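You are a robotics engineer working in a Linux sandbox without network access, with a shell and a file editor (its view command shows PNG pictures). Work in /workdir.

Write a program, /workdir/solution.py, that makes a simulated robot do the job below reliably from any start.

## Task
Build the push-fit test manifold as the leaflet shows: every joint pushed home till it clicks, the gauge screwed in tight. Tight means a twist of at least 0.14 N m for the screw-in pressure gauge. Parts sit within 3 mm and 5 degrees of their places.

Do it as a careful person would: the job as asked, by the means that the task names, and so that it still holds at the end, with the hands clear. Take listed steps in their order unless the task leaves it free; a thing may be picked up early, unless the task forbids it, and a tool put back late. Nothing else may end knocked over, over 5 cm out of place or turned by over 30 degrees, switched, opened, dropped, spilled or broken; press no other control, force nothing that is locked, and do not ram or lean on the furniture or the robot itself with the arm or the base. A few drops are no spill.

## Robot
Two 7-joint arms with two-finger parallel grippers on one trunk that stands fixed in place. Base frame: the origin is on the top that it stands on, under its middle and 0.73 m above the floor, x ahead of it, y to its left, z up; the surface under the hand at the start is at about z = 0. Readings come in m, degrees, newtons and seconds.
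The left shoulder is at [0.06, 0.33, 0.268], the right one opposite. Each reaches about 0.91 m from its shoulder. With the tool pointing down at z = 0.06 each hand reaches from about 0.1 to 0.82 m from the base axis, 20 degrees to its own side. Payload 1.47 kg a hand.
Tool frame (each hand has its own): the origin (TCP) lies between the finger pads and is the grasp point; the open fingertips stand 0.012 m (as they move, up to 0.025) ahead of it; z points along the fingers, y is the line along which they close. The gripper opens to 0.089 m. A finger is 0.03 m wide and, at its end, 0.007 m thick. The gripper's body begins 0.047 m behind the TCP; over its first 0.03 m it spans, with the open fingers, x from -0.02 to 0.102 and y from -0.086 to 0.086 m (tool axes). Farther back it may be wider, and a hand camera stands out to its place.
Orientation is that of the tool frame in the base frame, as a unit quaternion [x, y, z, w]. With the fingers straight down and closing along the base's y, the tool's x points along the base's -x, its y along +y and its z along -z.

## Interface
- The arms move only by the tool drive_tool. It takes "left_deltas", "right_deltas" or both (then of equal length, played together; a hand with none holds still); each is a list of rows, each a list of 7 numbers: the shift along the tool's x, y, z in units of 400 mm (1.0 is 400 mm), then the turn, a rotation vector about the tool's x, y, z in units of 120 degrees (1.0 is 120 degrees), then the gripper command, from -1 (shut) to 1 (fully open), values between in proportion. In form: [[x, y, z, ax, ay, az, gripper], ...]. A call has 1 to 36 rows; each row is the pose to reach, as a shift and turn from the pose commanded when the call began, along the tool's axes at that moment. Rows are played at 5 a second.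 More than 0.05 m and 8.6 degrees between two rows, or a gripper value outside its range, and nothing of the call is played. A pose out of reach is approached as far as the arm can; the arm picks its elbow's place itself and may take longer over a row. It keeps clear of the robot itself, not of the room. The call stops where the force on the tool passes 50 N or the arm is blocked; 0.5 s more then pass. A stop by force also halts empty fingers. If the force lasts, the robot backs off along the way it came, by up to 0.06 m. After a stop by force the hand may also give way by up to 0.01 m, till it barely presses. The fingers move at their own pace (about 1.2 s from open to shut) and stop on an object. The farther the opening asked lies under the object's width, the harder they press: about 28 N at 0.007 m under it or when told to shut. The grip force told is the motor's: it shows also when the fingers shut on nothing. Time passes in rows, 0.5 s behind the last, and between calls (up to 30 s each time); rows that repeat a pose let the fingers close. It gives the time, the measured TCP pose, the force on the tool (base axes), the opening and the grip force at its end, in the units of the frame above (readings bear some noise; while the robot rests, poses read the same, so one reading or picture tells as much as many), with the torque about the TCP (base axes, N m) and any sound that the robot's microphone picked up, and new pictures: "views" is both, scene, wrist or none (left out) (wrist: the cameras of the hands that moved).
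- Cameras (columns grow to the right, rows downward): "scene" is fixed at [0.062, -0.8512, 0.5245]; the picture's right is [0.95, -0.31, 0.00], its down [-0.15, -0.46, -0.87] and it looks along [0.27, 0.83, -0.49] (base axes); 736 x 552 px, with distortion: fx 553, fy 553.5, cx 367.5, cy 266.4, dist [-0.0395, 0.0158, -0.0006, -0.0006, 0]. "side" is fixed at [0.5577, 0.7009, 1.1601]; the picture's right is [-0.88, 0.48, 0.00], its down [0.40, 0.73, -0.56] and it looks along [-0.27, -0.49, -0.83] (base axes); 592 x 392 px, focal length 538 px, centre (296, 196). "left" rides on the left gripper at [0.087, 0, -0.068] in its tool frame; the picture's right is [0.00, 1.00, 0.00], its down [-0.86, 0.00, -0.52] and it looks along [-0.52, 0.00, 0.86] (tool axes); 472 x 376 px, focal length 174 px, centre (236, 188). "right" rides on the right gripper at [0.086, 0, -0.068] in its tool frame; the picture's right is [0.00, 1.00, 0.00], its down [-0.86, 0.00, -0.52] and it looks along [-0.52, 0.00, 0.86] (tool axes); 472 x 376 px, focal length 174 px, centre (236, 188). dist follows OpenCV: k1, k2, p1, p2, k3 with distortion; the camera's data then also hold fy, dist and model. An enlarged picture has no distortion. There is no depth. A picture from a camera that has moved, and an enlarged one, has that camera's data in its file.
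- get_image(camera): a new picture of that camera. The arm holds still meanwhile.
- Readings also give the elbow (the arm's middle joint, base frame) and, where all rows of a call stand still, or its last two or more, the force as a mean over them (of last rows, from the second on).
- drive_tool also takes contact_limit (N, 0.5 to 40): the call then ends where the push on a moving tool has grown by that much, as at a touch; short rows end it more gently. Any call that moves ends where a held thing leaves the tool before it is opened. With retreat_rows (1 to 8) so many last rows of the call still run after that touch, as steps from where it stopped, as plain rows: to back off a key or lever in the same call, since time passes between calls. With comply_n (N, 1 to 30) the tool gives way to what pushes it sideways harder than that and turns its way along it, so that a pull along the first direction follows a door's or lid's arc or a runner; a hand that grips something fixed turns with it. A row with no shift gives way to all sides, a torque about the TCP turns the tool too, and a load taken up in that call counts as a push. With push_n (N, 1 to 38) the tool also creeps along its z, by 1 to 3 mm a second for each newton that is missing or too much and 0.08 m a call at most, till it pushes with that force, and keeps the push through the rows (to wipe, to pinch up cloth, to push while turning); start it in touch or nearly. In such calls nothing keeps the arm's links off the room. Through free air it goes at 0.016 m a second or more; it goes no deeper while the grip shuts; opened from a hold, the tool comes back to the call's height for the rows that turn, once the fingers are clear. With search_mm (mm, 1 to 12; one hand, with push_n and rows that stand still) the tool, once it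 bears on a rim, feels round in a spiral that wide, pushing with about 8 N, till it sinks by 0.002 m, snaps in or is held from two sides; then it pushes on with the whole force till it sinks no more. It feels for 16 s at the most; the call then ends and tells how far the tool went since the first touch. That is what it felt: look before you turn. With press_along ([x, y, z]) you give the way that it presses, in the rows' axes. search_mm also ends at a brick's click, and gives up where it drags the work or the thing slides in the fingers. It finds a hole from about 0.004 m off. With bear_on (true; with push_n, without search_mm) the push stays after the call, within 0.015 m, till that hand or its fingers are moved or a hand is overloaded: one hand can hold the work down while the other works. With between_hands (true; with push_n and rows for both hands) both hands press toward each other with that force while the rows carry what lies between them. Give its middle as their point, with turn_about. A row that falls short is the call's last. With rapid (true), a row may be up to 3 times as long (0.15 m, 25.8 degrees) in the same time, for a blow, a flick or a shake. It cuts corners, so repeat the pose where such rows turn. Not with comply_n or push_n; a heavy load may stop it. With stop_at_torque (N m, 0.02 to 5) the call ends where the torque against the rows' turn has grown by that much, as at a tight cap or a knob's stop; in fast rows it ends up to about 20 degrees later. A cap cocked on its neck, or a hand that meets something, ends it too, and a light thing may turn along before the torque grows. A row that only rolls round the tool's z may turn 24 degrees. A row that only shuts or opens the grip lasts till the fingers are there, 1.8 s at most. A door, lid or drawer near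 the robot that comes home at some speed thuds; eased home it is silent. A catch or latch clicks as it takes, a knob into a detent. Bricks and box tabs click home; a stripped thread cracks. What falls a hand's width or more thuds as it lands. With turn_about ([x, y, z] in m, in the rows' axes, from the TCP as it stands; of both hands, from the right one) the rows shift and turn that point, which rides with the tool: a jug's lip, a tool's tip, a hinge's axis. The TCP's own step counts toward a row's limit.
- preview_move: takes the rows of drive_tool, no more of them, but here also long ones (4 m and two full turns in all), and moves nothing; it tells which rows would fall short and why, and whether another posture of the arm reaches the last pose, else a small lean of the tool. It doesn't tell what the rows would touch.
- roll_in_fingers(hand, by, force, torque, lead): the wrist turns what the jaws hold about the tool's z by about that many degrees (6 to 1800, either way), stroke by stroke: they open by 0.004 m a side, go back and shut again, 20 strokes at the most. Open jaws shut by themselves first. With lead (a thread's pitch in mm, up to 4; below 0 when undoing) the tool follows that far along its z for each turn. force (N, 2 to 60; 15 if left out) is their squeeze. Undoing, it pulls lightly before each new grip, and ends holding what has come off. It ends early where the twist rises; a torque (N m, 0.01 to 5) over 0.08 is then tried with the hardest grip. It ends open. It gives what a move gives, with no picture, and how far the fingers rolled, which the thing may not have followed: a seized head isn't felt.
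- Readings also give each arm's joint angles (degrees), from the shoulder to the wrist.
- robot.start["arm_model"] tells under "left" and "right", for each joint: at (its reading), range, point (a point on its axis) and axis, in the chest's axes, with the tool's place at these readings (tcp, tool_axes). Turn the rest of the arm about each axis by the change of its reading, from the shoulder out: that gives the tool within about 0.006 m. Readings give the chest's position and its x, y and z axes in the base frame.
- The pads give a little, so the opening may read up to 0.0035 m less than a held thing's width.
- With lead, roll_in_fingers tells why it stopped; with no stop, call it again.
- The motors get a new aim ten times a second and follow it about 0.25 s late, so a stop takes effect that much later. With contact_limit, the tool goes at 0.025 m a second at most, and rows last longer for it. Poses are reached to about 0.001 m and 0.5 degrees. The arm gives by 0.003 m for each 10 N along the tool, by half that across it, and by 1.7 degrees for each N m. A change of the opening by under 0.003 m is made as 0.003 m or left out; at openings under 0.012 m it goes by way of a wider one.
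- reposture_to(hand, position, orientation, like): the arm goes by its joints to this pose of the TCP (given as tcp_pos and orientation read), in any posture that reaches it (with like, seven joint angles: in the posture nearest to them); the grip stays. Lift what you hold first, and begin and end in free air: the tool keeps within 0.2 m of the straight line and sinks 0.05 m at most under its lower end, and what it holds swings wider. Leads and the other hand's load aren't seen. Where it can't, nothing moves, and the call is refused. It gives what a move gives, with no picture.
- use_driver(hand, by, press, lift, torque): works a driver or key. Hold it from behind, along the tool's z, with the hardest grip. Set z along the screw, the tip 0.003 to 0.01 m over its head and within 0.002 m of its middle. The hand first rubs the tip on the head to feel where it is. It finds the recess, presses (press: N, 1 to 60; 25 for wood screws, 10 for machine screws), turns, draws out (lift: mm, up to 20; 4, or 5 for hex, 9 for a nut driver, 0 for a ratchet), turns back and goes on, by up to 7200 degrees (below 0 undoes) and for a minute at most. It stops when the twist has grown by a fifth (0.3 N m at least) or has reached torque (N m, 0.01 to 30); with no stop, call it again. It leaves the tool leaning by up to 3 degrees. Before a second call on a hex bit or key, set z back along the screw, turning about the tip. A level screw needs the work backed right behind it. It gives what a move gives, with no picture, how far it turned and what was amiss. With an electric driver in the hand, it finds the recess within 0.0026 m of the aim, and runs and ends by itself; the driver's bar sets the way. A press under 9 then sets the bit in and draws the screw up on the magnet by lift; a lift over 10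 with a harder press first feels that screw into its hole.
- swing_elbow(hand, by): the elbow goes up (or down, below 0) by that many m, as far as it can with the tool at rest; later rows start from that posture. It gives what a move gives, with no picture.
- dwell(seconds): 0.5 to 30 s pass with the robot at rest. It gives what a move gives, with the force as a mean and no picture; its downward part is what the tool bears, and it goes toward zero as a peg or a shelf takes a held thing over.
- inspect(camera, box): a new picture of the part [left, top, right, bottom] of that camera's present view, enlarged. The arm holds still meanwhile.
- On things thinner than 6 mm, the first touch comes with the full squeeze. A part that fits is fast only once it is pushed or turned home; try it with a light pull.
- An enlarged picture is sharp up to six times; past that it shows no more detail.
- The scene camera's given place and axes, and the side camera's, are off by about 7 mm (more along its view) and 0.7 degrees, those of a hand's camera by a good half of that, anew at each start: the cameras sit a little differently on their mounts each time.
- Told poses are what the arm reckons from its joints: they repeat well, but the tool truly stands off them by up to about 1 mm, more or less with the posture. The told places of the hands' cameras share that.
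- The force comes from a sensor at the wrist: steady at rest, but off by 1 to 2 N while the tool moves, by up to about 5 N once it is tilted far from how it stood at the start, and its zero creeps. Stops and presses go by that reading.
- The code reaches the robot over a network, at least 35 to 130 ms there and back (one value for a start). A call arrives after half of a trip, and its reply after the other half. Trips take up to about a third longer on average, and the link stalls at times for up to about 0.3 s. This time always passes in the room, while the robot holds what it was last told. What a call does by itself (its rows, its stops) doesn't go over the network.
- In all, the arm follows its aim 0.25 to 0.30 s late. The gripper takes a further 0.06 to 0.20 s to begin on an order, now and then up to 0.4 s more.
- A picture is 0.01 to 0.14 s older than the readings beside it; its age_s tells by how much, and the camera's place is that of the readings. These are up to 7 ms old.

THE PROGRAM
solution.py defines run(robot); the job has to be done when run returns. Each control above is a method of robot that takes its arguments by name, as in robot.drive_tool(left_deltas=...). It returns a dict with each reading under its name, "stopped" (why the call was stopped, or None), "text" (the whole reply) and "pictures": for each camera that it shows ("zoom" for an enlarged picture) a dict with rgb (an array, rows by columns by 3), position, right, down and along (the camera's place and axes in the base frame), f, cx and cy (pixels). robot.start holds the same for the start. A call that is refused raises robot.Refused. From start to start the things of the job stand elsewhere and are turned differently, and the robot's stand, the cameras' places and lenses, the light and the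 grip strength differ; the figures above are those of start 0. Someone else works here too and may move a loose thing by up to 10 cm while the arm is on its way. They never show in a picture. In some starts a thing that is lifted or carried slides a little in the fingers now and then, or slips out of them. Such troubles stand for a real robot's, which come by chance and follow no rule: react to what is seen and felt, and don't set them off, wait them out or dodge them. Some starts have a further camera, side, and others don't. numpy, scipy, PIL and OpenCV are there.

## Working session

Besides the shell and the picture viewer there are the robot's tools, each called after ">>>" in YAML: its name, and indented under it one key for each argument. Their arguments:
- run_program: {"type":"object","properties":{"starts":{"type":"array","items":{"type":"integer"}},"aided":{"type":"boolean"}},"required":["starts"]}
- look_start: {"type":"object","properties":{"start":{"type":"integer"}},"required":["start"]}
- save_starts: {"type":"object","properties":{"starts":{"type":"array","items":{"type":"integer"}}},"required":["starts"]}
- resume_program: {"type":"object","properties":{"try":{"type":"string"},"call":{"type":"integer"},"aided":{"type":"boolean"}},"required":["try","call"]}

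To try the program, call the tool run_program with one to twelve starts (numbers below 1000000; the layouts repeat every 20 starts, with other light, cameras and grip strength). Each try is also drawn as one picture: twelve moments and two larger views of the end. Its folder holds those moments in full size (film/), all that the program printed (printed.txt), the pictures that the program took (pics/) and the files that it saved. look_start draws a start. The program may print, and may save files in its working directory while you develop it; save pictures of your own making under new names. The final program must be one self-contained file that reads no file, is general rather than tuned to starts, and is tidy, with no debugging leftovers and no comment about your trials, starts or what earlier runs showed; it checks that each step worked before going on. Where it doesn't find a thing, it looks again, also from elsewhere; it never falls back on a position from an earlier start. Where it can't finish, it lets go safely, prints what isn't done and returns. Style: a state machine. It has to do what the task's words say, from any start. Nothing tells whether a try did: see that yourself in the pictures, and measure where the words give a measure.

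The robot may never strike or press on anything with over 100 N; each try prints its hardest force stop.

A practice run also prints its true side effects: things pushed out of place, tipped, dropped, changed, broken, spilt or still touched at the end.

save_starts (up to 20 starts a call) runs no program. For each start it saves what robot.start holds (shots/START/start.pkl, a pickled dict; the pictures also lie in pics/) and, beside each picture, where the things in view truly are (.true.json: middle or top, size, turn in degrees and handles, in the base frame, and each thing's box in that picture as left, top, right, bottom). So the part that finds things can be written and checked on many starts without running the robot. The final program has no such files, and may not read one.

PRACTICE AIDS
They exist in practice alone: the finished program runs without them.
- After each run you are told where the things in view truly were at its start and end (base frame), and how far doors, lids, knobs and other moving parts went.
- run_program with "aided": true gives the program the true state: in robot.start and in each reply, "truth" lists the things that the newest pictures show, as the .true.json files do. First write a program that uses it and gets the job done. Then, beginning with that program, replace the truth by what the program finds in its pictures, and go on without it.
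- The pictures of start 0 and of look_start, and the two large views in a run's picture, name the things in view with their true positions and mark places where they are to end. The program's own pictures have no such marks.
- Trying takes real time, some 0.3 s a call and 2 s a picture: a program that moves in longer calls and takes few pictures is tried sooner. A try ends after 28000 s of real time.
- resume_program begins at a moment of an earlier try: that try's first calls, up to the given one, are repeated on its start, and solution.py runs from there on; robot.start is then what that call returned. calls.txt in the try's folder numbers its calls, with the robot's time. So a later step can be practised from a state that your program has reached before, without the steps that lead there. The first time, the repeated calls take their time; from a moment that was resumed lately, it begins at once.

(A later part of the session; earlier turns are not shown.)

```bash
cd /workdir && cat src/70_planner.py
```

```text
# ---------------------------------------------------------------------------
# Planning: how to hold a part, with which hand, and from which side to mount it
# ---------------------------------------------------------------------------

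LIFT = 0.10         # how long the way out from a part is
HOVER = 0.015       # the gap between a held part and its joint while they are lined up
DRAW_BACK = 0.05    # how far the fingers draw back from a mounted part


@dataclass
class Joint:
    """Where a part goes: the middle of the mouth it meets, and how deep the two overlap when home."""
    mouth: np.ndarray
    depth: float
    heading: float      # of the dots' side, which the shut-off valve's lever must face

    def place(self, height, heading=0.0):
        """The pose of an upright part whose end stands so high above the mouth."""
        return shift(*self.mouth + height * UP) @ turn('z', heading)


@dataclass(eq=False)
class Grasp:
    pose: np.ndarray    # the tool in the part's frame, before any roll about the part's axis
    width: float
    pitch: float        # the tool's pitch when the part stands upright; None if it holds the part's two ends
    cost: float
    aside: float = 0.0  # how far the pads' middle stands off the axis when one pad lies on the lever


@dataclass
class Move:
    """A hand's way to a goal: by its joints to a posture above, and from there straight down."""
    hand: Hand
    goal: np.ndarray
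    above: np.ndarray
    posture: np.ndarray
    cost: float
    opening: float = 0.0
    grasp: Grasp = None

    def follow(self, part, planned):
        """Goes along with the part from its planned pose to its present one. Gives how far, in metres and degrees."""
        change = (part.pose if has_lever(part) else rolled_like(part.pose, planned)) @ inverse(planned)
        self.goal, self.above = change @ self.goal, way_out(change @ self.goal, LIFT)
        return np.linalg.norm(carry(change, part.middle()) - part.middle()), np.linalg.norm(rotation_vector(change))


def grasps_of(part):
    """Ways to lay the pads on the part. The bite is how far a pad reaches past the part's axis."""
    grasps, steps = [], np.arange(-50, 50, 0.5)
    for (first, last, radius, aside), pitch in itertools.product(part.grips, range(-180, 180, 15)):
        tip, upright = fingertip(2 * radius * MM) / MM, tool_pose((0, 0, 0), 0, pitch)
        axis, side = upright[2, :3], upright[0, :3] * (1 if upright[0, 2] >= 0 else -1)
        farthest = max(np.dot(side, (x, 0, z)) for x in (-15, 15) for z in (tip, tip - 37))
        for bite in sorted({min(15, part.radius / MM - 1.8), min(15, max(5.7, part.radius / MM - 5)), 15, 20}):
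            line = side * (farthest - bite) + np.outer(steps, axis)
            chord = line[(np.abs(line[:, 0]) <= 15) & (line[:, 2] <= tip) & (line[:, 2] >= tip - 37)]
            half = len(chord) / 4
            for height in np.arange(first - 10, last + 14.1, max(2.0, (last - first) / 15)) if half else ():
                low, high = max(height - half, first), min(height + half, last)
                if high - low >= 9:
                    origin = chord.mean(0) - height * axis
                    cost = 0.4 * (1 - min(high - low, 20) / 20) + 0.006 * (low + high) / 2 + 0.015 * abs(bite - 15)
                    cost += 0.003 * abs(height - (low + high) / 2)
                    grasps.append(Grasp(upright @ shift(*-origin * MM), 2 * radius * MM, pitch, cost, aside * MM))
    if part.length < 0.076 and not is_gauge(part):
        for bite in (part.radius - 0.002, part.radius / 2, 0.002):
            across = shift(z=part.length / 2) @ turn('y', -90) @ turn('z', 90)
            grasps.append(Grasp(across @ shift(z=bite - fingertip(part.length)), part.length, None, 1.0 - 10 * bite))
    return grasps


def downward(tools):
    """Which tool poses suit work on the table: fingers well down, and closing nearly level."""
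    return (tools[..., 2, 2] < -0.55) & (np.abs(tools[..., 2, 1]) < 0.38)


def rolls_of(pose):
    """Rolls about a part's axis; for a lying part, one of them turns its x straight up."""
    first = bearing(pose[2, :2]) if abs(pose[2, 2]) < 0.9 else -bearing(pose[:2, 0]) * np.sign(pose[2, 2])
    return np.array([turn('z', first + roll) for roll in range(0, 360, 15)])


def nearby(solids, place, distance):
    return [solid for solid in solids if gap([solid], place[None], 0.0, distance) < distance]


def eye_point(target, azimuth, slant, distance):
    return target + distance * (turn('z', azimuth) @ turn('y', slant))[:3, 2]


def in_sight(solids, eyes, points, beyond, margin):
    """For each eye, whether its line to the point is clear, from so far beyond the point on."""
    lengths = np.linalg.norm(eyes - points, axis=1)
    steps = np.geomspace(beyond + 0.02, lengths + 0.02, 40).T - 0.02
    return gap(solids, np.reshape(points, (-1, 1, 3)) + steps[..., None] * unit(eyes - points)[:, None], margin, 0.005) > 0


class Planner:
    def __init__(self, bench, hands):
        self.bench, self.hands = bench, hands
        self.grasps = {name: grasps_of(part) for name, part in bench.parts.items()}
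        self.barred = []    # moves that turned out to have no clear way

    def obstacles(self, hand, *without):
        """The other arm counts where it rests, or, if it holds a part, with room to mount it and draw back."""
        other = hand.other
        solids = self.bench.solids(*without)
        if other.load is None:
            return solids + other.solids(other.rest)
        seated = lifted(other.pose, -HOVER - 0.025)
        postures, _ = other.arm.solve(np.array([seated, seated @ shift(z=-DRAW_BACK)]), np.array([other.posture] * 2))
        return solids + [solid for posture in (other.posture, *postures) for solid in other.solids(posture)]

    def reach(self, hand, goals, costs, lift, opening, load=None, without=(), margin=0.0, draw_back=0.0):
        """The feasible moves to the goals, cheapest first. The load's spheres count only above the goal."""
        if not len(goals):
            return []
        arm, solids, gripper = hand.arm, self.obstacles(hand, *without), gripper_spheres(opening)
        postures, index = arm.postures_for(goals)
        stations = [(goals, gripper)] + [(goals @ shift(z=-draw_back), gripper)] * (draw_back > 0)
        loaded = gripper if load is None else np.vstack([gripper, load])
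        stations += [(way_out(goals, height), loaded) for height in (RISE, (RISE + lift) / 2, lift) if RISE <= height <= lift]
        stations += [(way_out(goals, lift), loaded)] * (0 < lift < RISE)
        strain, room = np.zeros(len(index)), np.ones(len(index))
        for poses, spheres in stations:
            if not len(index):
                return []
            before, (postures, arrived) = postures, arm.solve(poses[index], postures, 4)
            clearance = arm.clearance(postures, solids, spheres)
            keep = arrived & arm.comfortable(postures) & (clearance > margin) & (np.abs(postures - before).max(1) < 0.45)
            strain, room = np.maximum(strain, arm.strain(postures))[keep], np.minimum(room, clearance)[keep]
            postures, index, clearance = postures[keep], index[keep], clearance[keep]
        total = np.asarray(costs)[index] + strain + 15 * np.maximum(0, 0.02 - clearance)
        total += 0.06 * np.abs(postures - hand.posture).max(1) + 30 * np.maximum(0, 0.008 - room) * (load is not None)
        moves = [Move(hand, goals[index[k]], way_out(goals[index[k]], lift), postures[k], total[k], opening, index[k])
                 for k in np.argsort(total)]
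        return list(filter(self.allows, moves))

    def allows(self, move):
        return all(np.abs(move.posture - other.posture).max() > 0.5 for other in self.barred if other.hand is move.hand)

    def perch(self, hand, x, ys):
        """A move to high above the table on the hand's own side, at the first of the distances ys that will do."""
        outward = np.sign(hand.arm.shoulder[1])
        goals = np.array([tool_pose((x, outward * y, height), outward * yaw, 14)
                          for y in ys for height in (0.43, 0.47) for yaw in (15, 30, 45)])
        moves = self.reach(hand, goals, 0.1 * np.arange(len(goals)), 0, FULL_OPENING, margin=0.01)
        if not moves:
            raise NoWay(f'no place for the {hand.side} hand to wait')
        return moves[0]

    def mountings(self, hand, part, in_part, width, joint):
        """Moves that bring a part, held by the tool pose in_part, over its joint and down into it."""
        opening, turns = min(width + 0.012, FULL_OPENING), np.arange(-180, 180, 15)
        tools = np.array([joint.place(-joint.depth, joint.heading + angle) @ in_part for angle in turns])
        solids, free = nearby(self.bench.solids(part), joint.mouth, 0.35), np.ones(len(tools), bool)
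        for gripper in (gripper_spheres(width), gripper_spheres(opening)):
            free &= gap(solids, place_spheres(tools, gripper), gripper[:, 3]) > 0.002
        costs = has_lever(part) * (0.5 * (turns != 0) + np.abs(turns) / 200)
        return self.reach(hand, tools[free], costs[free], joint.depth + HOVER, opening,
                          load_spheres(part, inverse(in_part)), (part,), 0.001, DRAW_BACK)

    def pressings(self, part):
        """Moves that bring shut fingers down on the top of a part that stands in its joint."""
        goals = np.array([tool_pose(part.point(part.length + fingertip(0)), yaw) for yaw in range(0, 360, 15)])
        moves = [move for hand in self.hands
                 for move in self.reach(hand, goals, np.zeros(len(goals)), 0.06, 0.0, without=(part,), margin=0.004)]
        return sorted(moves, key=lambda move: move.cost)

    def turning_picks(self, part, angle):
        """Moves that take a mounted part and leave room to turn it about its axis by the angle."""
        grasps = [grasp for grasp in self.grasps[part.name] if grasp.pitch is not None and not grasp.aside
                  and abs(grasp.pitch) <= (45 if has_lever(part) else 0)]
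        moves = []
        for move in self.picks(part, part.pose, grasps, lambda grasp, _: abs(grasp.pitch) / 100)[:150]:
            arm, in_part, postures = move.hand.arm, inverse(part.pose) @ move.goal, move.posture[None]
            arc = [part.pose @ turn('z', step) @ in_part for step in np.linspace(0, angle, 2 + int(abs(angle) / 8))]
            solids, gripper = self.obstacles(move.hand, part), gripper_spheres(move.opening)
            for pose in [way_out(move.goal, RISE)] + arc + [way_out(arc[-1], height) for height in (RISE, LIFT)]:
                postures, arrived = arm.solve(pose[None], postures, 5)
                if not (arrived[0] and arm.comfortable(postures)[0] and arm.clearance(postures, solids, gripper)[0] > 0.004):
                    break
            else:
                moves.append(move)
            if len(moves) == 3:
                break
        return moves

    def clear_grasps(self, part, pose, grasps):
        """For a part at the pose: (cost, grasp, tool pose, opening) of the best grasp for each tool direction."""
        rolls = rolls_of(pose)
        asides = np.array([grasp.aside for grasp in grasps])[:, None]
        tools = pose @ rolls[None] @ np.array([grasp.pose for grasp in grasps])[:, None]
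        tools[..., :3, 3] += asides[..., None] * pose[:3, 0]
        which, roll = np.nonzero(downward(tools) & ((asides == 0) | (np.abs(tools[..., :3, 1] @ pose[:3, 0]) > 0.88)))
        tools, middle = tools[which, roll], carry(pose, [0, 0, part.length / 2])
        widths = np.array([grasp.width for grasp in grasps])[which]
        own = [solid.moved(pose) for solid in part.solids]
        columns = [solid for hand in self.hands for solid in hand.arm.berth]
        table, *others = self.bench.solids(part) + columns
        others = nearby(others, middle, 0.3)
        costs, openings = np.full(len(tools), np.inf), np.zeros(len(tools))
        for width in np.unique(widths):
            closed = gripper_spheres(width + 0.002)
            alive = np.flatnonzero(widths == width)
            centres = place_spheres(tools[alive], closed)
            alive = alive[(gap(own, centres, closed[:, 3]) > 0) & (gap([table], centres, closed[:, 3]) > 0.001)]
            centres = place_spheres(tools[alive], closed)
            alive = alive[gap(others, centres, closed[:, 3]) > 0.0005]
            for spare, penalty in ((0.010, 0.0), (0.006, 0.15), (0.0035, 0.4), (0.002, 0.9)):
                opening = min(width + 2 * spare, FULL_OPENING)
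                gripper = gripper_spheres(opening)
                clearance = np.minimum.reduce([gap(others + own, place_spheres(lifted(tools[alive], height), gripper),
                                                   gripper[:, 3]) + 0.1 * height for height in (0, 0.012, 0.03)])
                cost = np.where(clearance > 0.0008, penalty + np.maximum(0, 0.004 - clearance) * 150, np.inf)
                better = cost < costs[alive]
                costs[alive[better]], openings[alive[better]] = cost[better], opening
                alive = alive[costs[alive] > 0.15]
        costs += np.array([grasp.cost for grasp in grasps])[which] + 2.0 * np.abs(tools[:, 2, 1])
        best = {}
        for k in np.argsort(costs)[:np.isfinite(costs).sum()]:
            grasp = grasps[which[k]]
            best.setdefault((grasp.pitch, grasp.aside, roll[k]), (costs[k], grasp, tools[k], openings[k]))
        return list(best.values())

    def picks(self, part, pose, grasps, extra_cost):
        """Moves that take the part at the pose by one of the grasps, cheapest first."""
        poses = [pose] + [pose @ shift(z=part.length) @ turn('x', 180)] * (part.name == 'yellow pipe')
        choices = [choice for each in poses for choice in self.clear_grasps(part, each, grasps)] if grasps else []
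        moves = []
        for hand, opening in itertools.product(self.hands, {choice[3] for choice in choices}):
            some = [choice for choice in choices if choice[3] == opening]
            costs = [cost + extra_cost(grasp, tool) for cost, grasp, tool, _ in some]
            for move in self.reach(hand, np.array([choice[2] for choice in some]), costs, LIFT, opening, without=(part,)):
                move.grasp = some[move.grasp][1]
                move.cost -= 0.35 * hand.is_near(move)
                moves.append(move)
        return sorted(moves, key=lambda move: move.cost)

    def direct_pick(self, part, pose, joint):
        """The best way to take the part so that the same hand can mount it, or None."""
        limit = 0 if is_gauge(part) else 90
        headings = joint.heading + np.arange(0, 360, 45)
        grasps = [grasp for grasp in self.grasps[part.name] if grasp.pitch is not None and abs(grasp.pitch) <= limit]
        tools = np.array([[joint.place(-joint.depth, heading) @ grasp.pose for heading in headings] for grasp in grasps])
        solids, roomy = nearby(self.bench.solids(part), joint.mouth, 0.12), np.zeros(len(grasps), bool)
        for width in {grasp.width for grasp in grasps}:
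            some, closed = np.array([grasp.width == width for grasp in grasps]), gripper_spheres(width)
            roomy[some] = (gap(solids, place_spheres(tools[some], closed), closed[:, 3]) > 0.004).any(1)
        standing = abs(pose[2, 2]) > 0.7

        def tilt_cost(grasp, _):
            return abs(grasp.pitch) / 40 if standing else min(abs(grasp.pitch + 50) / 120, 0.4)

        best, mountings = None, {}
        for move in self.picks(part, pose, list(itertools.compress(grasps, roomy)), tilt_cost):
            if best is not None and move.cost > best.cost or len(mountings) > 24:
                break
            in_part = inverse(pose) @ move.goal if has_lever(part) else move.grasp.pose
            key = move.hand, in_part.round(3).tobytes()
            if key not in mountings:
                found = self.mountings(move.hand, part, in_part, move.grasp.width, joint)
                mountings[key] = found[0].cost if found else np.inf
            move.cost += mountings[key]
            if np.isfinite(move.cost) and (best is None or move.cost < best.cost):
                best = move
        return best

    def staging_spots(self, part):
        """Free places on the table, the roomiest first."""
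        solids = self.bench.solids(part)[1:] + [solid for hand in self.hands for solid in hand.arm.column]
        places = np.array([(x, y, 0.003) for x in np.arange(0.12, 0.6, 0.02) for y in np.arange(-0.56, 0.57, 0.02)])
        places = places[[self.bench.on_table(place, 0.1) for place in places]]
        room = gap(solids, places[:, None], 0.0, 0.11)
        reach = np.min([np.abs(np.linalg.norm((places - hand.arm.shoulder)[:, :2], axis=1) - 0.4)
                        for hand in self.hands], axis=0)
        spots = []
        for k in np.argsort(0.15 * reach - room):
            if room[k] > 0.05 and all(np.linalg.norm(places[k] - other) > 0.15 for other in spots):
                spots.append(places[k])
        return spots[:5]

    def placings(self, hand, part, in_part, width, spots):
        """Moves that set a part, held by the tool pose in_part, down at one of the spots."""
        stances = [stance for place in spots for stance in self.bench.staged_stances(part, place)]
        levered, opening = has_lever(part), min(width + 0.016, FULL_OPENING)
        poses = np.reshape([stance @ roll for stance in stances for roll in rolls_of(stance)], (-1, 4, 4))
        tools, gripper = poses @ in_part, gripper_spheres(opening)
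        keep = downward(tools) & (np.abs(tools[:, 2, 1]) < 0.13) & ((poses[:, 2, 0] > -0.3) | (not levered))
        poses, tools = poses[keep], tools[keep]
        keep = gap(self.bench.solids(part), place_spheres(tools, gripper), gripper[:, 3]) > -0.001
        poses, tools = poses[keep], tools[keep]
        costs = 1 + tools[:, 2, 2] + levered * np.abs(poses[:, 2, 0]) + 0.5 * (poses[:, 2, 2] < 0.7)
        return self.reach(hand, tools, costs, LIFT, opening, load_spheres(part, inverse(in_part)), (part,), -0.001)

    def stagings(self, hand):
        return self.placings(hand, hand.load, inverse(hand.in_tool), hand.span, self.staging_spots(hand.load))

    def useful_stagings(self, hand, joint):
        """Moves that set the held part down so that some hand can then take and mount it, the best first."""
        tried, useful = [], []
        for move in self.stagings(hand):
            pose = move.goal @ hand.in_tool
            if any(np.linalg.norm(pose[:3, 3] - other[:3, 3]) < 0.07 and pose[:3, 2] @ other[:3, 2] > 0.8 for other in tried):
                continue
            tried.append(pose)
            follow_up = self.direct_pick(hand.load, pose, joint)
            if follow_up is not None:
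                move.cost += follow_up.cost - 0.35 * hand.is_near(move)
                useful.append(move)
            if len(useful) > 2 or len(tried) > 14:
                break
        return sorted(useful, key=lambda move: move.cost)

    def staging_pick(self, part):
        """The best way to take a part that has to be set down and taken anew, or None."""
        spots, tried = self.staging_spots(part), set()
        for move in self.picks(part, part.pose, self.grasps[part.name], lambda _, tool: 1 + tool[2, 2]):
            if (move.hand, move.grasp) not in tried and len(tried) < 20:
                tried.add((move.hand, move.grasp))
                if self.placings(move.hand, part, inverse(part.pose) @ move.goal, move.grasp.width, spots):
                    return move
        return None

    def aimings(self, hand, target, eyes, costs):
        """Moves that bring the hand's camera to one of the eyes, facing the target."""
        goals, totals = [], []
        for eye, cost in zip(eyes, costs):
            azimuth, slant = bearing(eye - target), np.degrees(np.arccos(unit(eye - target)[2]))
            for yaw, pitch, more in ((180, 19 - slant, 0), (180, 38 - slant, 0.15), (0, 15 + slant, 0.15)):
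                goals.append(tool_pose(eye, azimuth + yaw, pitch) @ shift(*-CAMERA_IN_TOOL[:3, 3]))
                totals.append(cost + more)
        return self.reach(hand, np.array(goals), totals, 0, max(hand.opening, 0.04), margin=0.018)

    def viewpoints(self, hand, target, distance, azimuths, slants):
        """Moves that give a clear view of the target; the first azimuths and slants are preferred."""
        eyes = np.array([eye_point(target, azimuth, slant, distance + more)
                         for azimuth in azimuths for slant in slants for more in (0, 0.08)])
        costs = np.array([0.02 * i + 0.1 * j + more
                          for i in range(len(azimuths)) for j in range(len(slants)) for more in (0, 0.4)])
        costs += 2 * ~in_sight(self.obstacles(hand) + hand.arm.column, eyes, target, 0.05, 0.012)
        return self.aimings(hand, target, eyes, costs)

    def side_views(self, holder, host, joint):
        """Moves that let the free hand watch the held part and its joint from across the holder's line of sight."""
        part, watcher = holder.load, holder.other
        grid = np.array(list(itertools.product(range(0, 360, 12), (80, 68, 56), (0.24, 0.33, 0.44))))
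        eyes = np.array([eye_point(joint.mouth, *row) for row in grid])
        across = unit(np.cross(UP, eyes - joint.mouth))
        fingers = [solid.moved(holder.pose) for side in (-1, 1) for solid in finger_solids(side, holder.width)]
        solids = self.bench.solids(part, host)[1:] + holder.solids(spare=0)[:-3] + watcher.arm.column + fingers
        radius, seen = min(part.radius, 0.012) - 0.002, {}
        for height, side in itertools.product((-HOVER - 0.004, 0.002, 0.012, part.length - 0.003), (-1, 1)):
            points = joint.mouth + (HOVER + height) * UP + side * (radius if height > 0 else 0.007) * across
            seen.setdefault(height, []).append(in_sight(solids, eyes, points, 0.002, 0.0))
        mouth, end, nut, top = (np.mean(sides, 0) for sides in seen.values())
        crosswise = np.abs(across @ np.cross(UP, holder.pose[:3, 1]))
        worth = crosswise * mouth * (0.35 * np.sqrt(end) + 0.35 * np.sqrt(nut) + 0.3 * top)
        costs = 3 * (1 - worth) + 1.5 * grid[:, 2] + 0.008 * (80 - grid[:, 1])
        return self.aimings(watcher, joint.mouth + HOVER * UP, eyes[worth > 0.15], costs[worth > 0.15])
```

```bash
cd /workdir && cat src/80_job.py
```

```text
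# ---------------------------------------------------------------------------
# The job
# ---------------------------------------------------------------------------

# The leaflet's steps: each part, and the tee or part that it goes into or onto.
STEPS = (('red pipe', 'red'), ('blue pipe', 'blue'), ('green pipe', 'green'), ('gauge fitting', 'red pipe'),
         ('gauge', 'gauge fitting'), ('relief valve', 'green pipe'), ('shut-off valve', 'blue pipe'),
         ('yellow pipe', 'shut-off valve'), ('stop end', 'yellow pipe'))
SOCKET_DEPTH, THREAD_DEPTH = 0.020, 0.011
TIGHT = 0.2             # N m; the task asks for 0.14 at least
HARDEST_PUSH = 37       # N
SIDEWAYS_GIVE = 0.15 * MM   # how far the arm gives for each newton across the tool
MOST_SETBACKS = 12      # for one step


class Job:
    """A state machine: each state is a method that gives the next state, or None at the end.

    survey > calibrate > for each step: [search >] approach > grip [> set_down > approach > grip]
    > carry > align > seat > push or screw > release > check [> press or twist > check] > ... > finish.
    A setback in any state leads to recover, and too many of them to give_up.
    """

    def __init__(self, robot):
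        self.link, self.bench, self.random = Link(robot), Bench(), np.random.default_rng(1)
        self.hands = right, left = Hand(self.link, 'right'), Hand(self.link, 'left')
        right.other, left.other = left, right
        self.planner = Planner(self.bench, self.hands)
        self.overviews, self.setbacks = [], 0
        self.part = self.host = self.joint = None   # the step in hand
        self.hand = self.watcher = None             # who does it, and who looks on from the side
        self.view = None                            # the newest picture of the part where it lies
        self.staging = False                        # the part has to be set down and taken anew
        self.seen = None                            # the joint as the working hand finds it
        self.seated = self.fast = False             # the part stands in its joint; it has clicked or is tight

    def run(self):
        state = self.survey
        while state is not None:
            try:
                state = state()
            except Setback as setback:
                print(f'{state.__name__}: {setback}')
                self.setbacks += 1
                state = self.recover if self.setbacks <= MOST_SETBACKS else self.give_up

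    # ----- getting about -----

    def travel(self, move):
        """Takes the hand along a clear way to the pose above the move's goal."""
        hand = move.hand
        hand.entered = None
        if hand.load is None:
            hand.set_opening(min(move.opening, hand.opening))
        for direct in (True, False, False):
            solids = self.bench.solids(hand.load) + hand.other.solids()
            way = hand.arm.route(hand.posture, move.posture, solids, hand.spheres(), self.random, direct)
            if way is None:
                break
            with suppress(NoWay):
                for posture in way[:-1]:
                    hand.reposture(posture, hand.arm.tcp(posture))
                hand.reposture(move.posture, move.above)
                hand.opening = move.opening if hand.load is None else hand.opening
                hand.entered = move
                return hand.move(move.above)
        raise NoWay(f'no clear way for the {hand.side} arm')

    def take_first(self, moves):
        """Travels the first of the moves that has a clear way, after the other hand has made room."""
        for move in itertools.islice(filter(self.planner.allows, moves), 4):
            with suppress(NoWay):
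                self.make_room(move.hand)
                self.travel(move)
                return move
            self.planner.barred.append(move)
        raise NoWay('no way to get a hand there')

    def rest(self, hand):
        if hand.load is None and hand.rest is not None and np.abs(hand.posture - hand.rest).max() > 0.15:
            pose = hand.arm.tcp(hand.rest)
            self.travel(Move(hand, pose, pose, hand.rest, 0, hand.opening))

    def make_room(self, hand):
        """Sends the other hand to its rest; where this one bars its way, this one goes first."""
        try:
            self.rest(hand.other)
        except NoWay:
            self.rest(hand)
            self.rest(hand.other)

    def look_at(self, hands, points, border, distance, azimuths=range(180, 540, 30), slants=(19, 2, 39)):
        """Brings the camera of one of the hands near the points and takes a picture of them."""
        middle = np.mean(np.atleast_2d(points), 0)
        moves = [move for hand in hands for move in self.planner.viewpoints(hand, middle, distance, azimuths, slants)]
        return self.take_first(sorted(moves, key=lambda move: move.cost)).hand.look(points, border)

    # ----- states: finding things -----

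    def survey(self):
        """Looks over the bench from above with both hands and finds the table and what stands fixed on it."""
        for hand in sorted(self.hands, key=lambda hand: abs(hand.pose[1, 3])):
            self.travel(self.planner.perch(hand, 0.29 + 0.01 * (self.setbacks % 4), (0.29, 0.33, 0.25)))
        self.overviews = [hand.overview() for hand in self.hands]
        self.bench.find_table(self.overviews)
        for name in self.bench.fixtures:
            if not self.bench.find_fixture(name, self.overviews):
                raise Setback(f'the {name} was not found')
        self.bench.surveyed = True
        for hand in self.hands:
            hand.rest = self.planner.perch(hand, 0.22, (0.52, 0.48, 0.44, 0.40)).posture
        return self.calibrate

    def calibrate(self):
        """Learns how each hand's camera sits on its mount, and where the manifold is, from views of it."""
        manifold, pairs = self.bench.fixtures['manifold'], []
        tees = carry(manifold.pose, np.array([(x, y, z) for y in TEES.values() for x, z in ((0, TEE_TOP), (-31, 20))]) * MM)
        for hand, overview in zip(self.hands, self.overviews):
            outward, views = np.sign(hand.arm.shoulder[1]), [overview]
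            for azimuth in (190, 280, 10):
                views.append(self.look_at([hand], tees, 0.02, 0.27, outward * (azimuth + np.array([0, -15, 15, -30, 30]))))
            pairs += [(view, manifold) for view in views]
        for widths in ((6, 3, 1.5), (1, 0.6)):
            fit(pairs, [Unknown(hand.lens, 'correction', 4, 0.5) for hand in self.hands]
                + [Unknown(manifold, 'pose', (6, 6, 0), (0, 0, 1), manifold.pose)], [], widths)
        for name in ('board', 'rack', 'leaflet'):
            body = self.bench.fixtures[name]
            fit([(view, body) for view in self.overviews], [Unknown(body, 'pose', (8, 8, 0), (0, 0, 2), body.pose)],
                self.bench.known(), (5, 2.5, 1.2))
        for part in self.bench.missing():
            self.bench.find_part(part, self.overviews)
        return self.next_step

    def next_step(self):
        self.setbacks, self.seated, self.fast = 0, False, False
        self.planner.barred.clear()
        if len(self.bench.mounted) == len(STEPS):
            return self.finish
        name, host = STEPS[len(self.bench.mounted)]
        manifold, self.part = self.bench.fixtures['manifold'], self.bench.parts[name]
        self.host = self.bench.parts.get(host, manifold)
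        mouth = (manifold.pose @ spot(0, TEES[host], TEE_TOP))[:3, 3] if host in TEES else self.host.point(self.host.length)
        self.joint = Joint(mouth, THREAD_DEPTH if is_gauge(self.part) else SOCKET_DEPTH, bearing(-manifold.pose[:3, 0]))
        return self.search if self.bench.missing() else self.approach

    def search(self):
        """Looks for the missing parts from close by: where they were, at the rack, then all over the table."""
        bench = self.bench
        places = [(place, (19, 2, 39)) for name, place in bench.last_seen.items() if bench.parts[name].pose is None]
        if any(map(is_pipe, bench.missing())):
            places.append((bench.fixtures['rack'].point(0.05), (44, 30)))
        grid = [np.array([x, y, 0]) for x in (0.08, 0.26, 0.44) for y in (-0.16, 0.16, -0.36, 0.36, 0, -0.55, 0.55)]
        grid.sort(key=lambda place: np.linalg.norm(place - bench.last_seen.get(self.part.name, place)))
        places += [(place, (19, 2, 39)) for place in grid if bench.on_table(place)]
        for turned, (place, slants) in itertools.product((0, 150), places):
            if not bench.missing() or turned and self.part.pose is not None:
                break
            with suppress(NoWay):
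                view = self.look_at(self.hands, place, 0.125, 0.3, turned + np.arange(180, 540, 30), slants)
                for part in bench.missing():
                    bench.find_part(part, [view], fallen=part.name in bench.last_seen or turned > 0)
        if self.part.pose is None:
            self.setbacks += 4
            raise Setback(f'the {self.part.name} was not found')
        return self.approach

    # ----- states: taking a part -----

    def approach(self):
        """Brings a hand over the part and makes sure, from close by, how the part lies."""
        part = self.part
        for _ in range(8):
            move = self.planner.direct_pick(part, part.pose, self.joint)
            self.staging = move is None
            move = move or self.planner.staging_pick(part)
            if move is None:
                self.planner.barred.clear()
                raise NoWay(f'no way to take the {part.name}')
            with suppress(NoWay):
                self.hand, planned = self.take_first([move]).hand, part.pose
                self.examine()
                distance, degrees = move.follow(part, planned)
                if distance < 0.002 and degrees < 4:
                    return self.grip
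                self.hand.entered = None
        raise Setback(f'the {part.name} could not be approached')

    def examine(self):
        part = self.part
        self.view = self.hand.look(part.middle(), part.length / 2 + 0.03)
        if not self.bench.confirm(part, self.view):
            raise Setback(f'the {part.name} is no longer where it was')

    def grip(self):
        """Goes down to the part, with a last look on the way, grips it and lifts it."""
        hand, part = self.hand, self.part
        move, planned = hand.entered, part.pose
        hand.go(way_out(move.goal, RISE), stride=0.02, rest=1)
        support = self.bench.settle(part, hand.look(part.middle(), part.length / 2 + 0.01), self.view)
        if support < 0.3 or np.linalg.norm((part.pose - planned)[:3, 3]) > 0.004:
            part.pose = planned
            raise Setback(f'the {part.name} has moved')
        move.follow(part, planned)
        self.close_in()
        if not hand.back_out():
            raise Setback('the lift was stopped')
        self.check_load()
        return self.set_down if self.staging else self.carry

    def close_in(self):
        hand, move = self.hand, self.hand.entered
        hand.go(lifted(move.goal, 0.028))
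        hand.go(move.goal, stride=0.003, contact_limit=6)
        hand.take(self.part, move.grasp)

    def check_load(self):
        """Makes sure that the part is still between the fingers, and finds how it sits there.
        Says whether it sits as before."""
        hand, part = self.hand, self.part
        hand.confirm_hold()
        view, before = hand.look([part.point(0), part.point(part.length)], 0.015), hand.in_tool
        fits = []
        for shifts, turns, widths in ((0.5, 0.7, (1.2, 0.6, 0.3)), (5, 10, (5, 2.5, 1.2, 0.6, 0.3))):
            hand.in_tool = before
            hand.update()
            fits.append((fit([(view, part)], [hand.grip_unknown(shifts, turns)], [], widths)[0], hand.in_tool))
        hand.in_tool = fits[fits[1][0] > fits[0][0] + 0.08][1]
        hand.update()
        ends = np.outer((0, part.length), UP)
        return np.linalg.norm(carry(hand.in_tool, ends) - carry(before, ends), axis=1).max() < 0.0025

    def bring(self, plan):
        """Carries the part by one of the planned moves, and plans anew if it has slid on the way."""
        for _ in range(3):
            move = self.take_first(plan())
            if self.check_load():
                break
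        return move

    def set_down(self):
        """Sets the part down where it can be taken the right way."""
        self.put_on_table(lambda: self.planner.useful_stagings(self.hand, self.joint))
        self.examine()
        return self.approach

    def put_on_table(self, plan):
        hand = self.hand
        move = self.bring(plan)
        hand.go(way_out(move.goal, RISE), stride=0.02)
        hand.go(lifted(move.goal, 0.008), stride=0.01)
        hand.move(lifted(move.goal, -0.005), stride=0.001, contact_limit=3)
        hand.confirm_hold()
        hand.let_go(move.opening)
        hand.back_out()

    # ----- states: mounting it -----

    def carry(self):
        """Brings the part over its joint, and the free hand's camera to the side of it."""
        hand, part = self.hand, self.part
        self.bring(lambda: self.planner.mountings(hand, part, inverse(hand.in_tool), hand.span, self.joint))
        self.watcher = None
        with suppress(NoWay):
            self.watcher = self.take_first(self.planner.side_views(hand, self.host, self.joint)).hand
        return self.align

    def sight_joint(self):
        """Finds how the part sits in the fingers and where its joint is, from both in the same pictures."""
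        hand, part, mouth = self.hand, self.part, self.joint.mouth
        hand.confirm_hold()
        points = [part.point(0), part.point(min(part.length, 0.05)), mouth, mouth - 0.015 * UP]
        views = [each.look(points, part.radius + 0.008) for each in (hand, self.watcher) if each is not None]
        host = replace(self.host)
        loosely = 3 if len(views) > 1 else 0.7
        unknowns = [hand.grip_unknown(loosely, loosely), Unknown(host, 'pose', (1, 1, 0.7), 0, shift(*mouth))]
        unknowns += [Unknown(view, 'told', slack, 0.12, view.told) for view, slack in zip(views, (0.3, 1.5))]
        fit([(view, body) for view in views for body in (part, host)], unknowns,
            self.bench.known(self.host) + [host], (2.5, 1.2, 0.6, 0.3))
        heading = bearing(part.pose[:3, 0])
        if has_lever(part) and abs(wrapped(heading - self.joint.heading)) < 7:
            heading = self.joint.heading
        self.seen = Joint(carry(host.pose @ inverse(self.host.pose), mouth), self.joint.depth, heading)

    def held_at(self, height, aside=(0, 0)):
        """The tool's pose that puts the held part's end so high above the joint's mouth."""
        return shift(*aside) @ self.seen.place(height, self.seen.heading) @ inverse(self.hand.in_tool)

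    def offset(self):
        """From the joint's mouth to the held part's end."""
        return self.part.pose[:3, 3] - self.seen.mouth

    def align(self):
        """Lines the part up over its joint."""
        for height in (0.008, 0.004, 0.004, 0.004):
            self.sight_joint()
            if self.offset()[2] < 0.01 and np.linalg.norm(self.offset()[:2]) < 0.001 and lean(self.part.pose) < 1.2:
                break
            self.hand.go(self.held_at(height), stride=0.01, rest=1)
        return self.seat

    def seat(self):
        """Lowers the part gently; where it lands on the rim, tries again a little aside."""
        hand, inside = self.hand, 0.003 if is_gauge(self.part) else 0.006
        self.link.clicks = 0
        for aside in [(0, 0)] + [(turn('z', angle) @ spot(1.5, 0))[:2, 3] for angle in range(0, 360, 60)]:
            hand.go(self.held_at(0.003, aside), stride=0.01, rest=1)
            hand.tare()
            hand.move(self.held_at(-inside - 0.003, aside), stride=0.001, contact_limit=9)
            hand.confirm_hold()
            if self.offset()[2] < -inside:
                return self.screw if is_gauge(self.part) else self.push
        raise Setback(f'the {self.part.name} does not go in')

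    def bear_down(self, lowest):
        """Pushes straight down, harder step by step, till the joint clicks or the tool is down at the lowest height."""
        hand = self.hand
        for _ in range(16):
            if self.link.clicks or hand.force[2] > HARDEST_PUSH or hand.pose[2, 3] < lowest:
                break
            hand.move(shift(*SIDEWAYS_GIVE * hand.force[:2], -0.002) @ hand.aim)
        self.fast = self.link.clicks > 0
        hand.move(hand.pose, stride=0.005)

    def push(self):
        """Pushes the part home as far as the grip allows: it may slide between the pads first."""
        hand, home = self.hand, self.held_at(-self.joint.depth)[2, 3]
        hand.move(lifted(hand.aim, home - hand.aim[2, 3]), stride=0.002, contact_limit=15)
        self.bear_down(home - 0.0035)
        return self.release

    def screw(self):
        """Rolls the gauge in between the fingers till the twist has risen to the torque asked for."""
        hand = self.hand
        with suppress(NoWay):
            self.rest(hand.other)
        self.leave_in_joint()
        for _ in range(5):
            stopped = hand.roll(by=1800, lead=1.4, torque=TIGHT, force=25)
            if stopped:
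                self.fast = 'torque asked' in stopped
                break
        return self.release

    def leave_in_joint(self):
        part, self.seated = self.part, True
        part.pose = self.joint.place(-self.joint.depth, bearing(part.pose[:3, 0]))
        part.sunk = self.joint.depth * (is_pipe(part) or is_gauge(part))
        self.hand.let_go()

    def release(self):
        hand = self.hand
        move, hand.entered = hand.entered, None
        self.leave_in_joint()
        hand.set_opening(move.opening)
        hand.go(hand.aim @ shift(z=-DRAW_BACK), stride=0.015)
        return self.check

    def check(self):
        """Sees to what the part in its joint still lacks. A click tells that a push fit is home;
        the gauge's height, the lever's heading and a part that has not clicked are looked at."""
        part = self.part
        if not self.fast or is_gauge(part) or has_lever(part):
            proud = self.view_mounted(part, self.host, self.joint)
            if proud is None and not self.fast:
                self.seated = False
                self.bench.lose(part)
                raise Setback(f'the {part.name} is not in its joint')
        if not self.fast:
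            return self.twist if is_gauge(part) else self.press
        if has_lever(part) and abs(self.lever_error()) > 2:
            return self.twist
        self.bench.mounted.append(part.name)
        return self.next_step

    def lever_error(self):
        return wrapped(self.joint.heading - bearing(self.part.pose[:3, 0]))

    def view_mounted(self, part, host, joint):
        """How far the part stands proud of its place, or None if it is not seen there. Notes its heading."""
        headings = range(0, 360, 10) if has_lever(part) else (0,)
        for first in (0, 90, -90):
            azimuths = bearing(part.pose[:3, 0]) * has_lever(part) + first + np.array([0, -30, 30, -60, 60, -90, 90, -135, 135])
            view = self.look_at(self.hands, [joint.mouth, part.point(part.length)], 0.03, 0.22, azimuths, (55, 68, 40))
            guesses = [joint.place(height * MM - joint.depth, heading) for height in (0, 4, 8, 12) for heading in headings]
            found, base = replace(part, front=2), replace(host)
            found.pose = match(view, found, guesses, self.bench.known(part), 0.002, 0.0007)[0][1]
            support = fit([(view, found), (view, base)], [Unknown(found, 'pose', (1, 1, 3), (1, 1, 6), found.pose),
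                                                          Unknown(view, 'told', 1.0, 0.12, view.told)],
                          self.bench.known(part, host) + [base, found], (2.5, 1.2, 0.6, 0.3))[0]
            if support > 0.4:
                part.pose = joint.place(-joint.depth, bearing(found.pose[:3, 0]))
                return (found.pose - part.pose)[2, 3]
        return None

    def press(self):
        """Presses on the part's top with shut fingers till the joint clicks."""
        move = self.take_first(self.planner.pressings(self.part))
        hand = self.hand = move.hand
        self.link.clicks = 0
        hand.go(lifted(move.goal, 0.02), stride=0.015, rest=1)
        hand.tare()
        if hand.move(lifted(move.goal, -0.005), stride=0.002, contact_limit=5):
            raise Setback(f'the fingers did not meet the {self.part.name}')
        self.bear_down(move.goal[2, 3] - 0.004)
        hand.back_out()
        if not self.fast:
            self.planner.barred.append(move)
            raise Setback(f'the {self.part.name} did not click')
        return self.check

    def twist(self):
        """Takes the part anew where it stands: to swivel the valve till its lever faces the dots, or to go on screwing."""
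        part = self.part
        for share in (1, 0.5, 0.25):
            angle = share * self.lever_error() * has_lever(part)
            moves = self.planner.turning_picks(part, angle)
            if moves:
                break
        move = self.take_first(moves)
        hand = self.hand = move.hand
        hand.go(way_out(move.goal, RISE), stride=0.02)
        self.close_in()
        if is_gauge(part):
            return self.screw
        axis, start = shift(*part.pose[:3, 3]), hand.aim
        arc = [axis @ turn('z', step) @ inverse(axis) @ start for step in np.linspace(0, angle, 3 + int(abs(angle) / 5))]
        hand.play(arc[1:] + arc[-1:])
        move.goal, move.above = hand.aim, way_out(hand.aim, LIFT)
        self.leave_in_joint()
        hand.set_opening(move.opening)
        hand.back_out()
        self.setbacks += 1
        return self.check if self.setbacks <= MOST_SETBACKS else self.give_up

    # ----- states: when things go wrong, and the end -----

    def get_clear(self):
        """Notes a part that has fallen, and takes the hands out of whatever they are in."""
        for hand in self.hands:
            fallen = hand.load is not None and not hand.holds()
            if hand.load is not None and self.seated or fallen and np.linalg.norm(self.part.point(0) - self.joint.mouth) < 0.025:
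                self.leave_in_joint()
            elif fallen:
                self.bench.lose(hand.load)
                hand.let_go()
            if hand.entered is not None:
                if hand.load is None:
                    hand.set_opening(hand.entered.opening)
                hand.back_out()

    def recover(self):
        """Goes on from where the step has got to. A grip that keeps failing is given up for a new one."""
        self.get_clear()
        if self.part is None:
            return self.survey
        if self.seated:
            return self.check
        if self.hand is not None and self.hand.load is not None:
            self.check_load()
            return self.set_down if (self.staging or self.setbacks % 4 >= 2) and self.setbacks % 4 else self.carry
        return self.search if self.part.pose is None else self.approach

    def give_up(self):
        with suppress(Setback):
            self.get_clear()
        if self.hand is not None and self.hand.load is not None:
            self.planner.barred.clear()
            with suppress(Setback):
                self.put_on_table(lambda: self.planner.stagings(self.hand))
        return self.finish

    def finish(self):
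        for hand in self.hands + self.hands[:1]:
            with suppress(Setback):
                self.rest(hand)
        undone = [name for name, _ in STEPS if name not in self.bench.mounted]
        print('Not done: ' + ', '.join(undone) if undone else 'The manifold is built.')


def run(robot):
    Job(robot).run()
```

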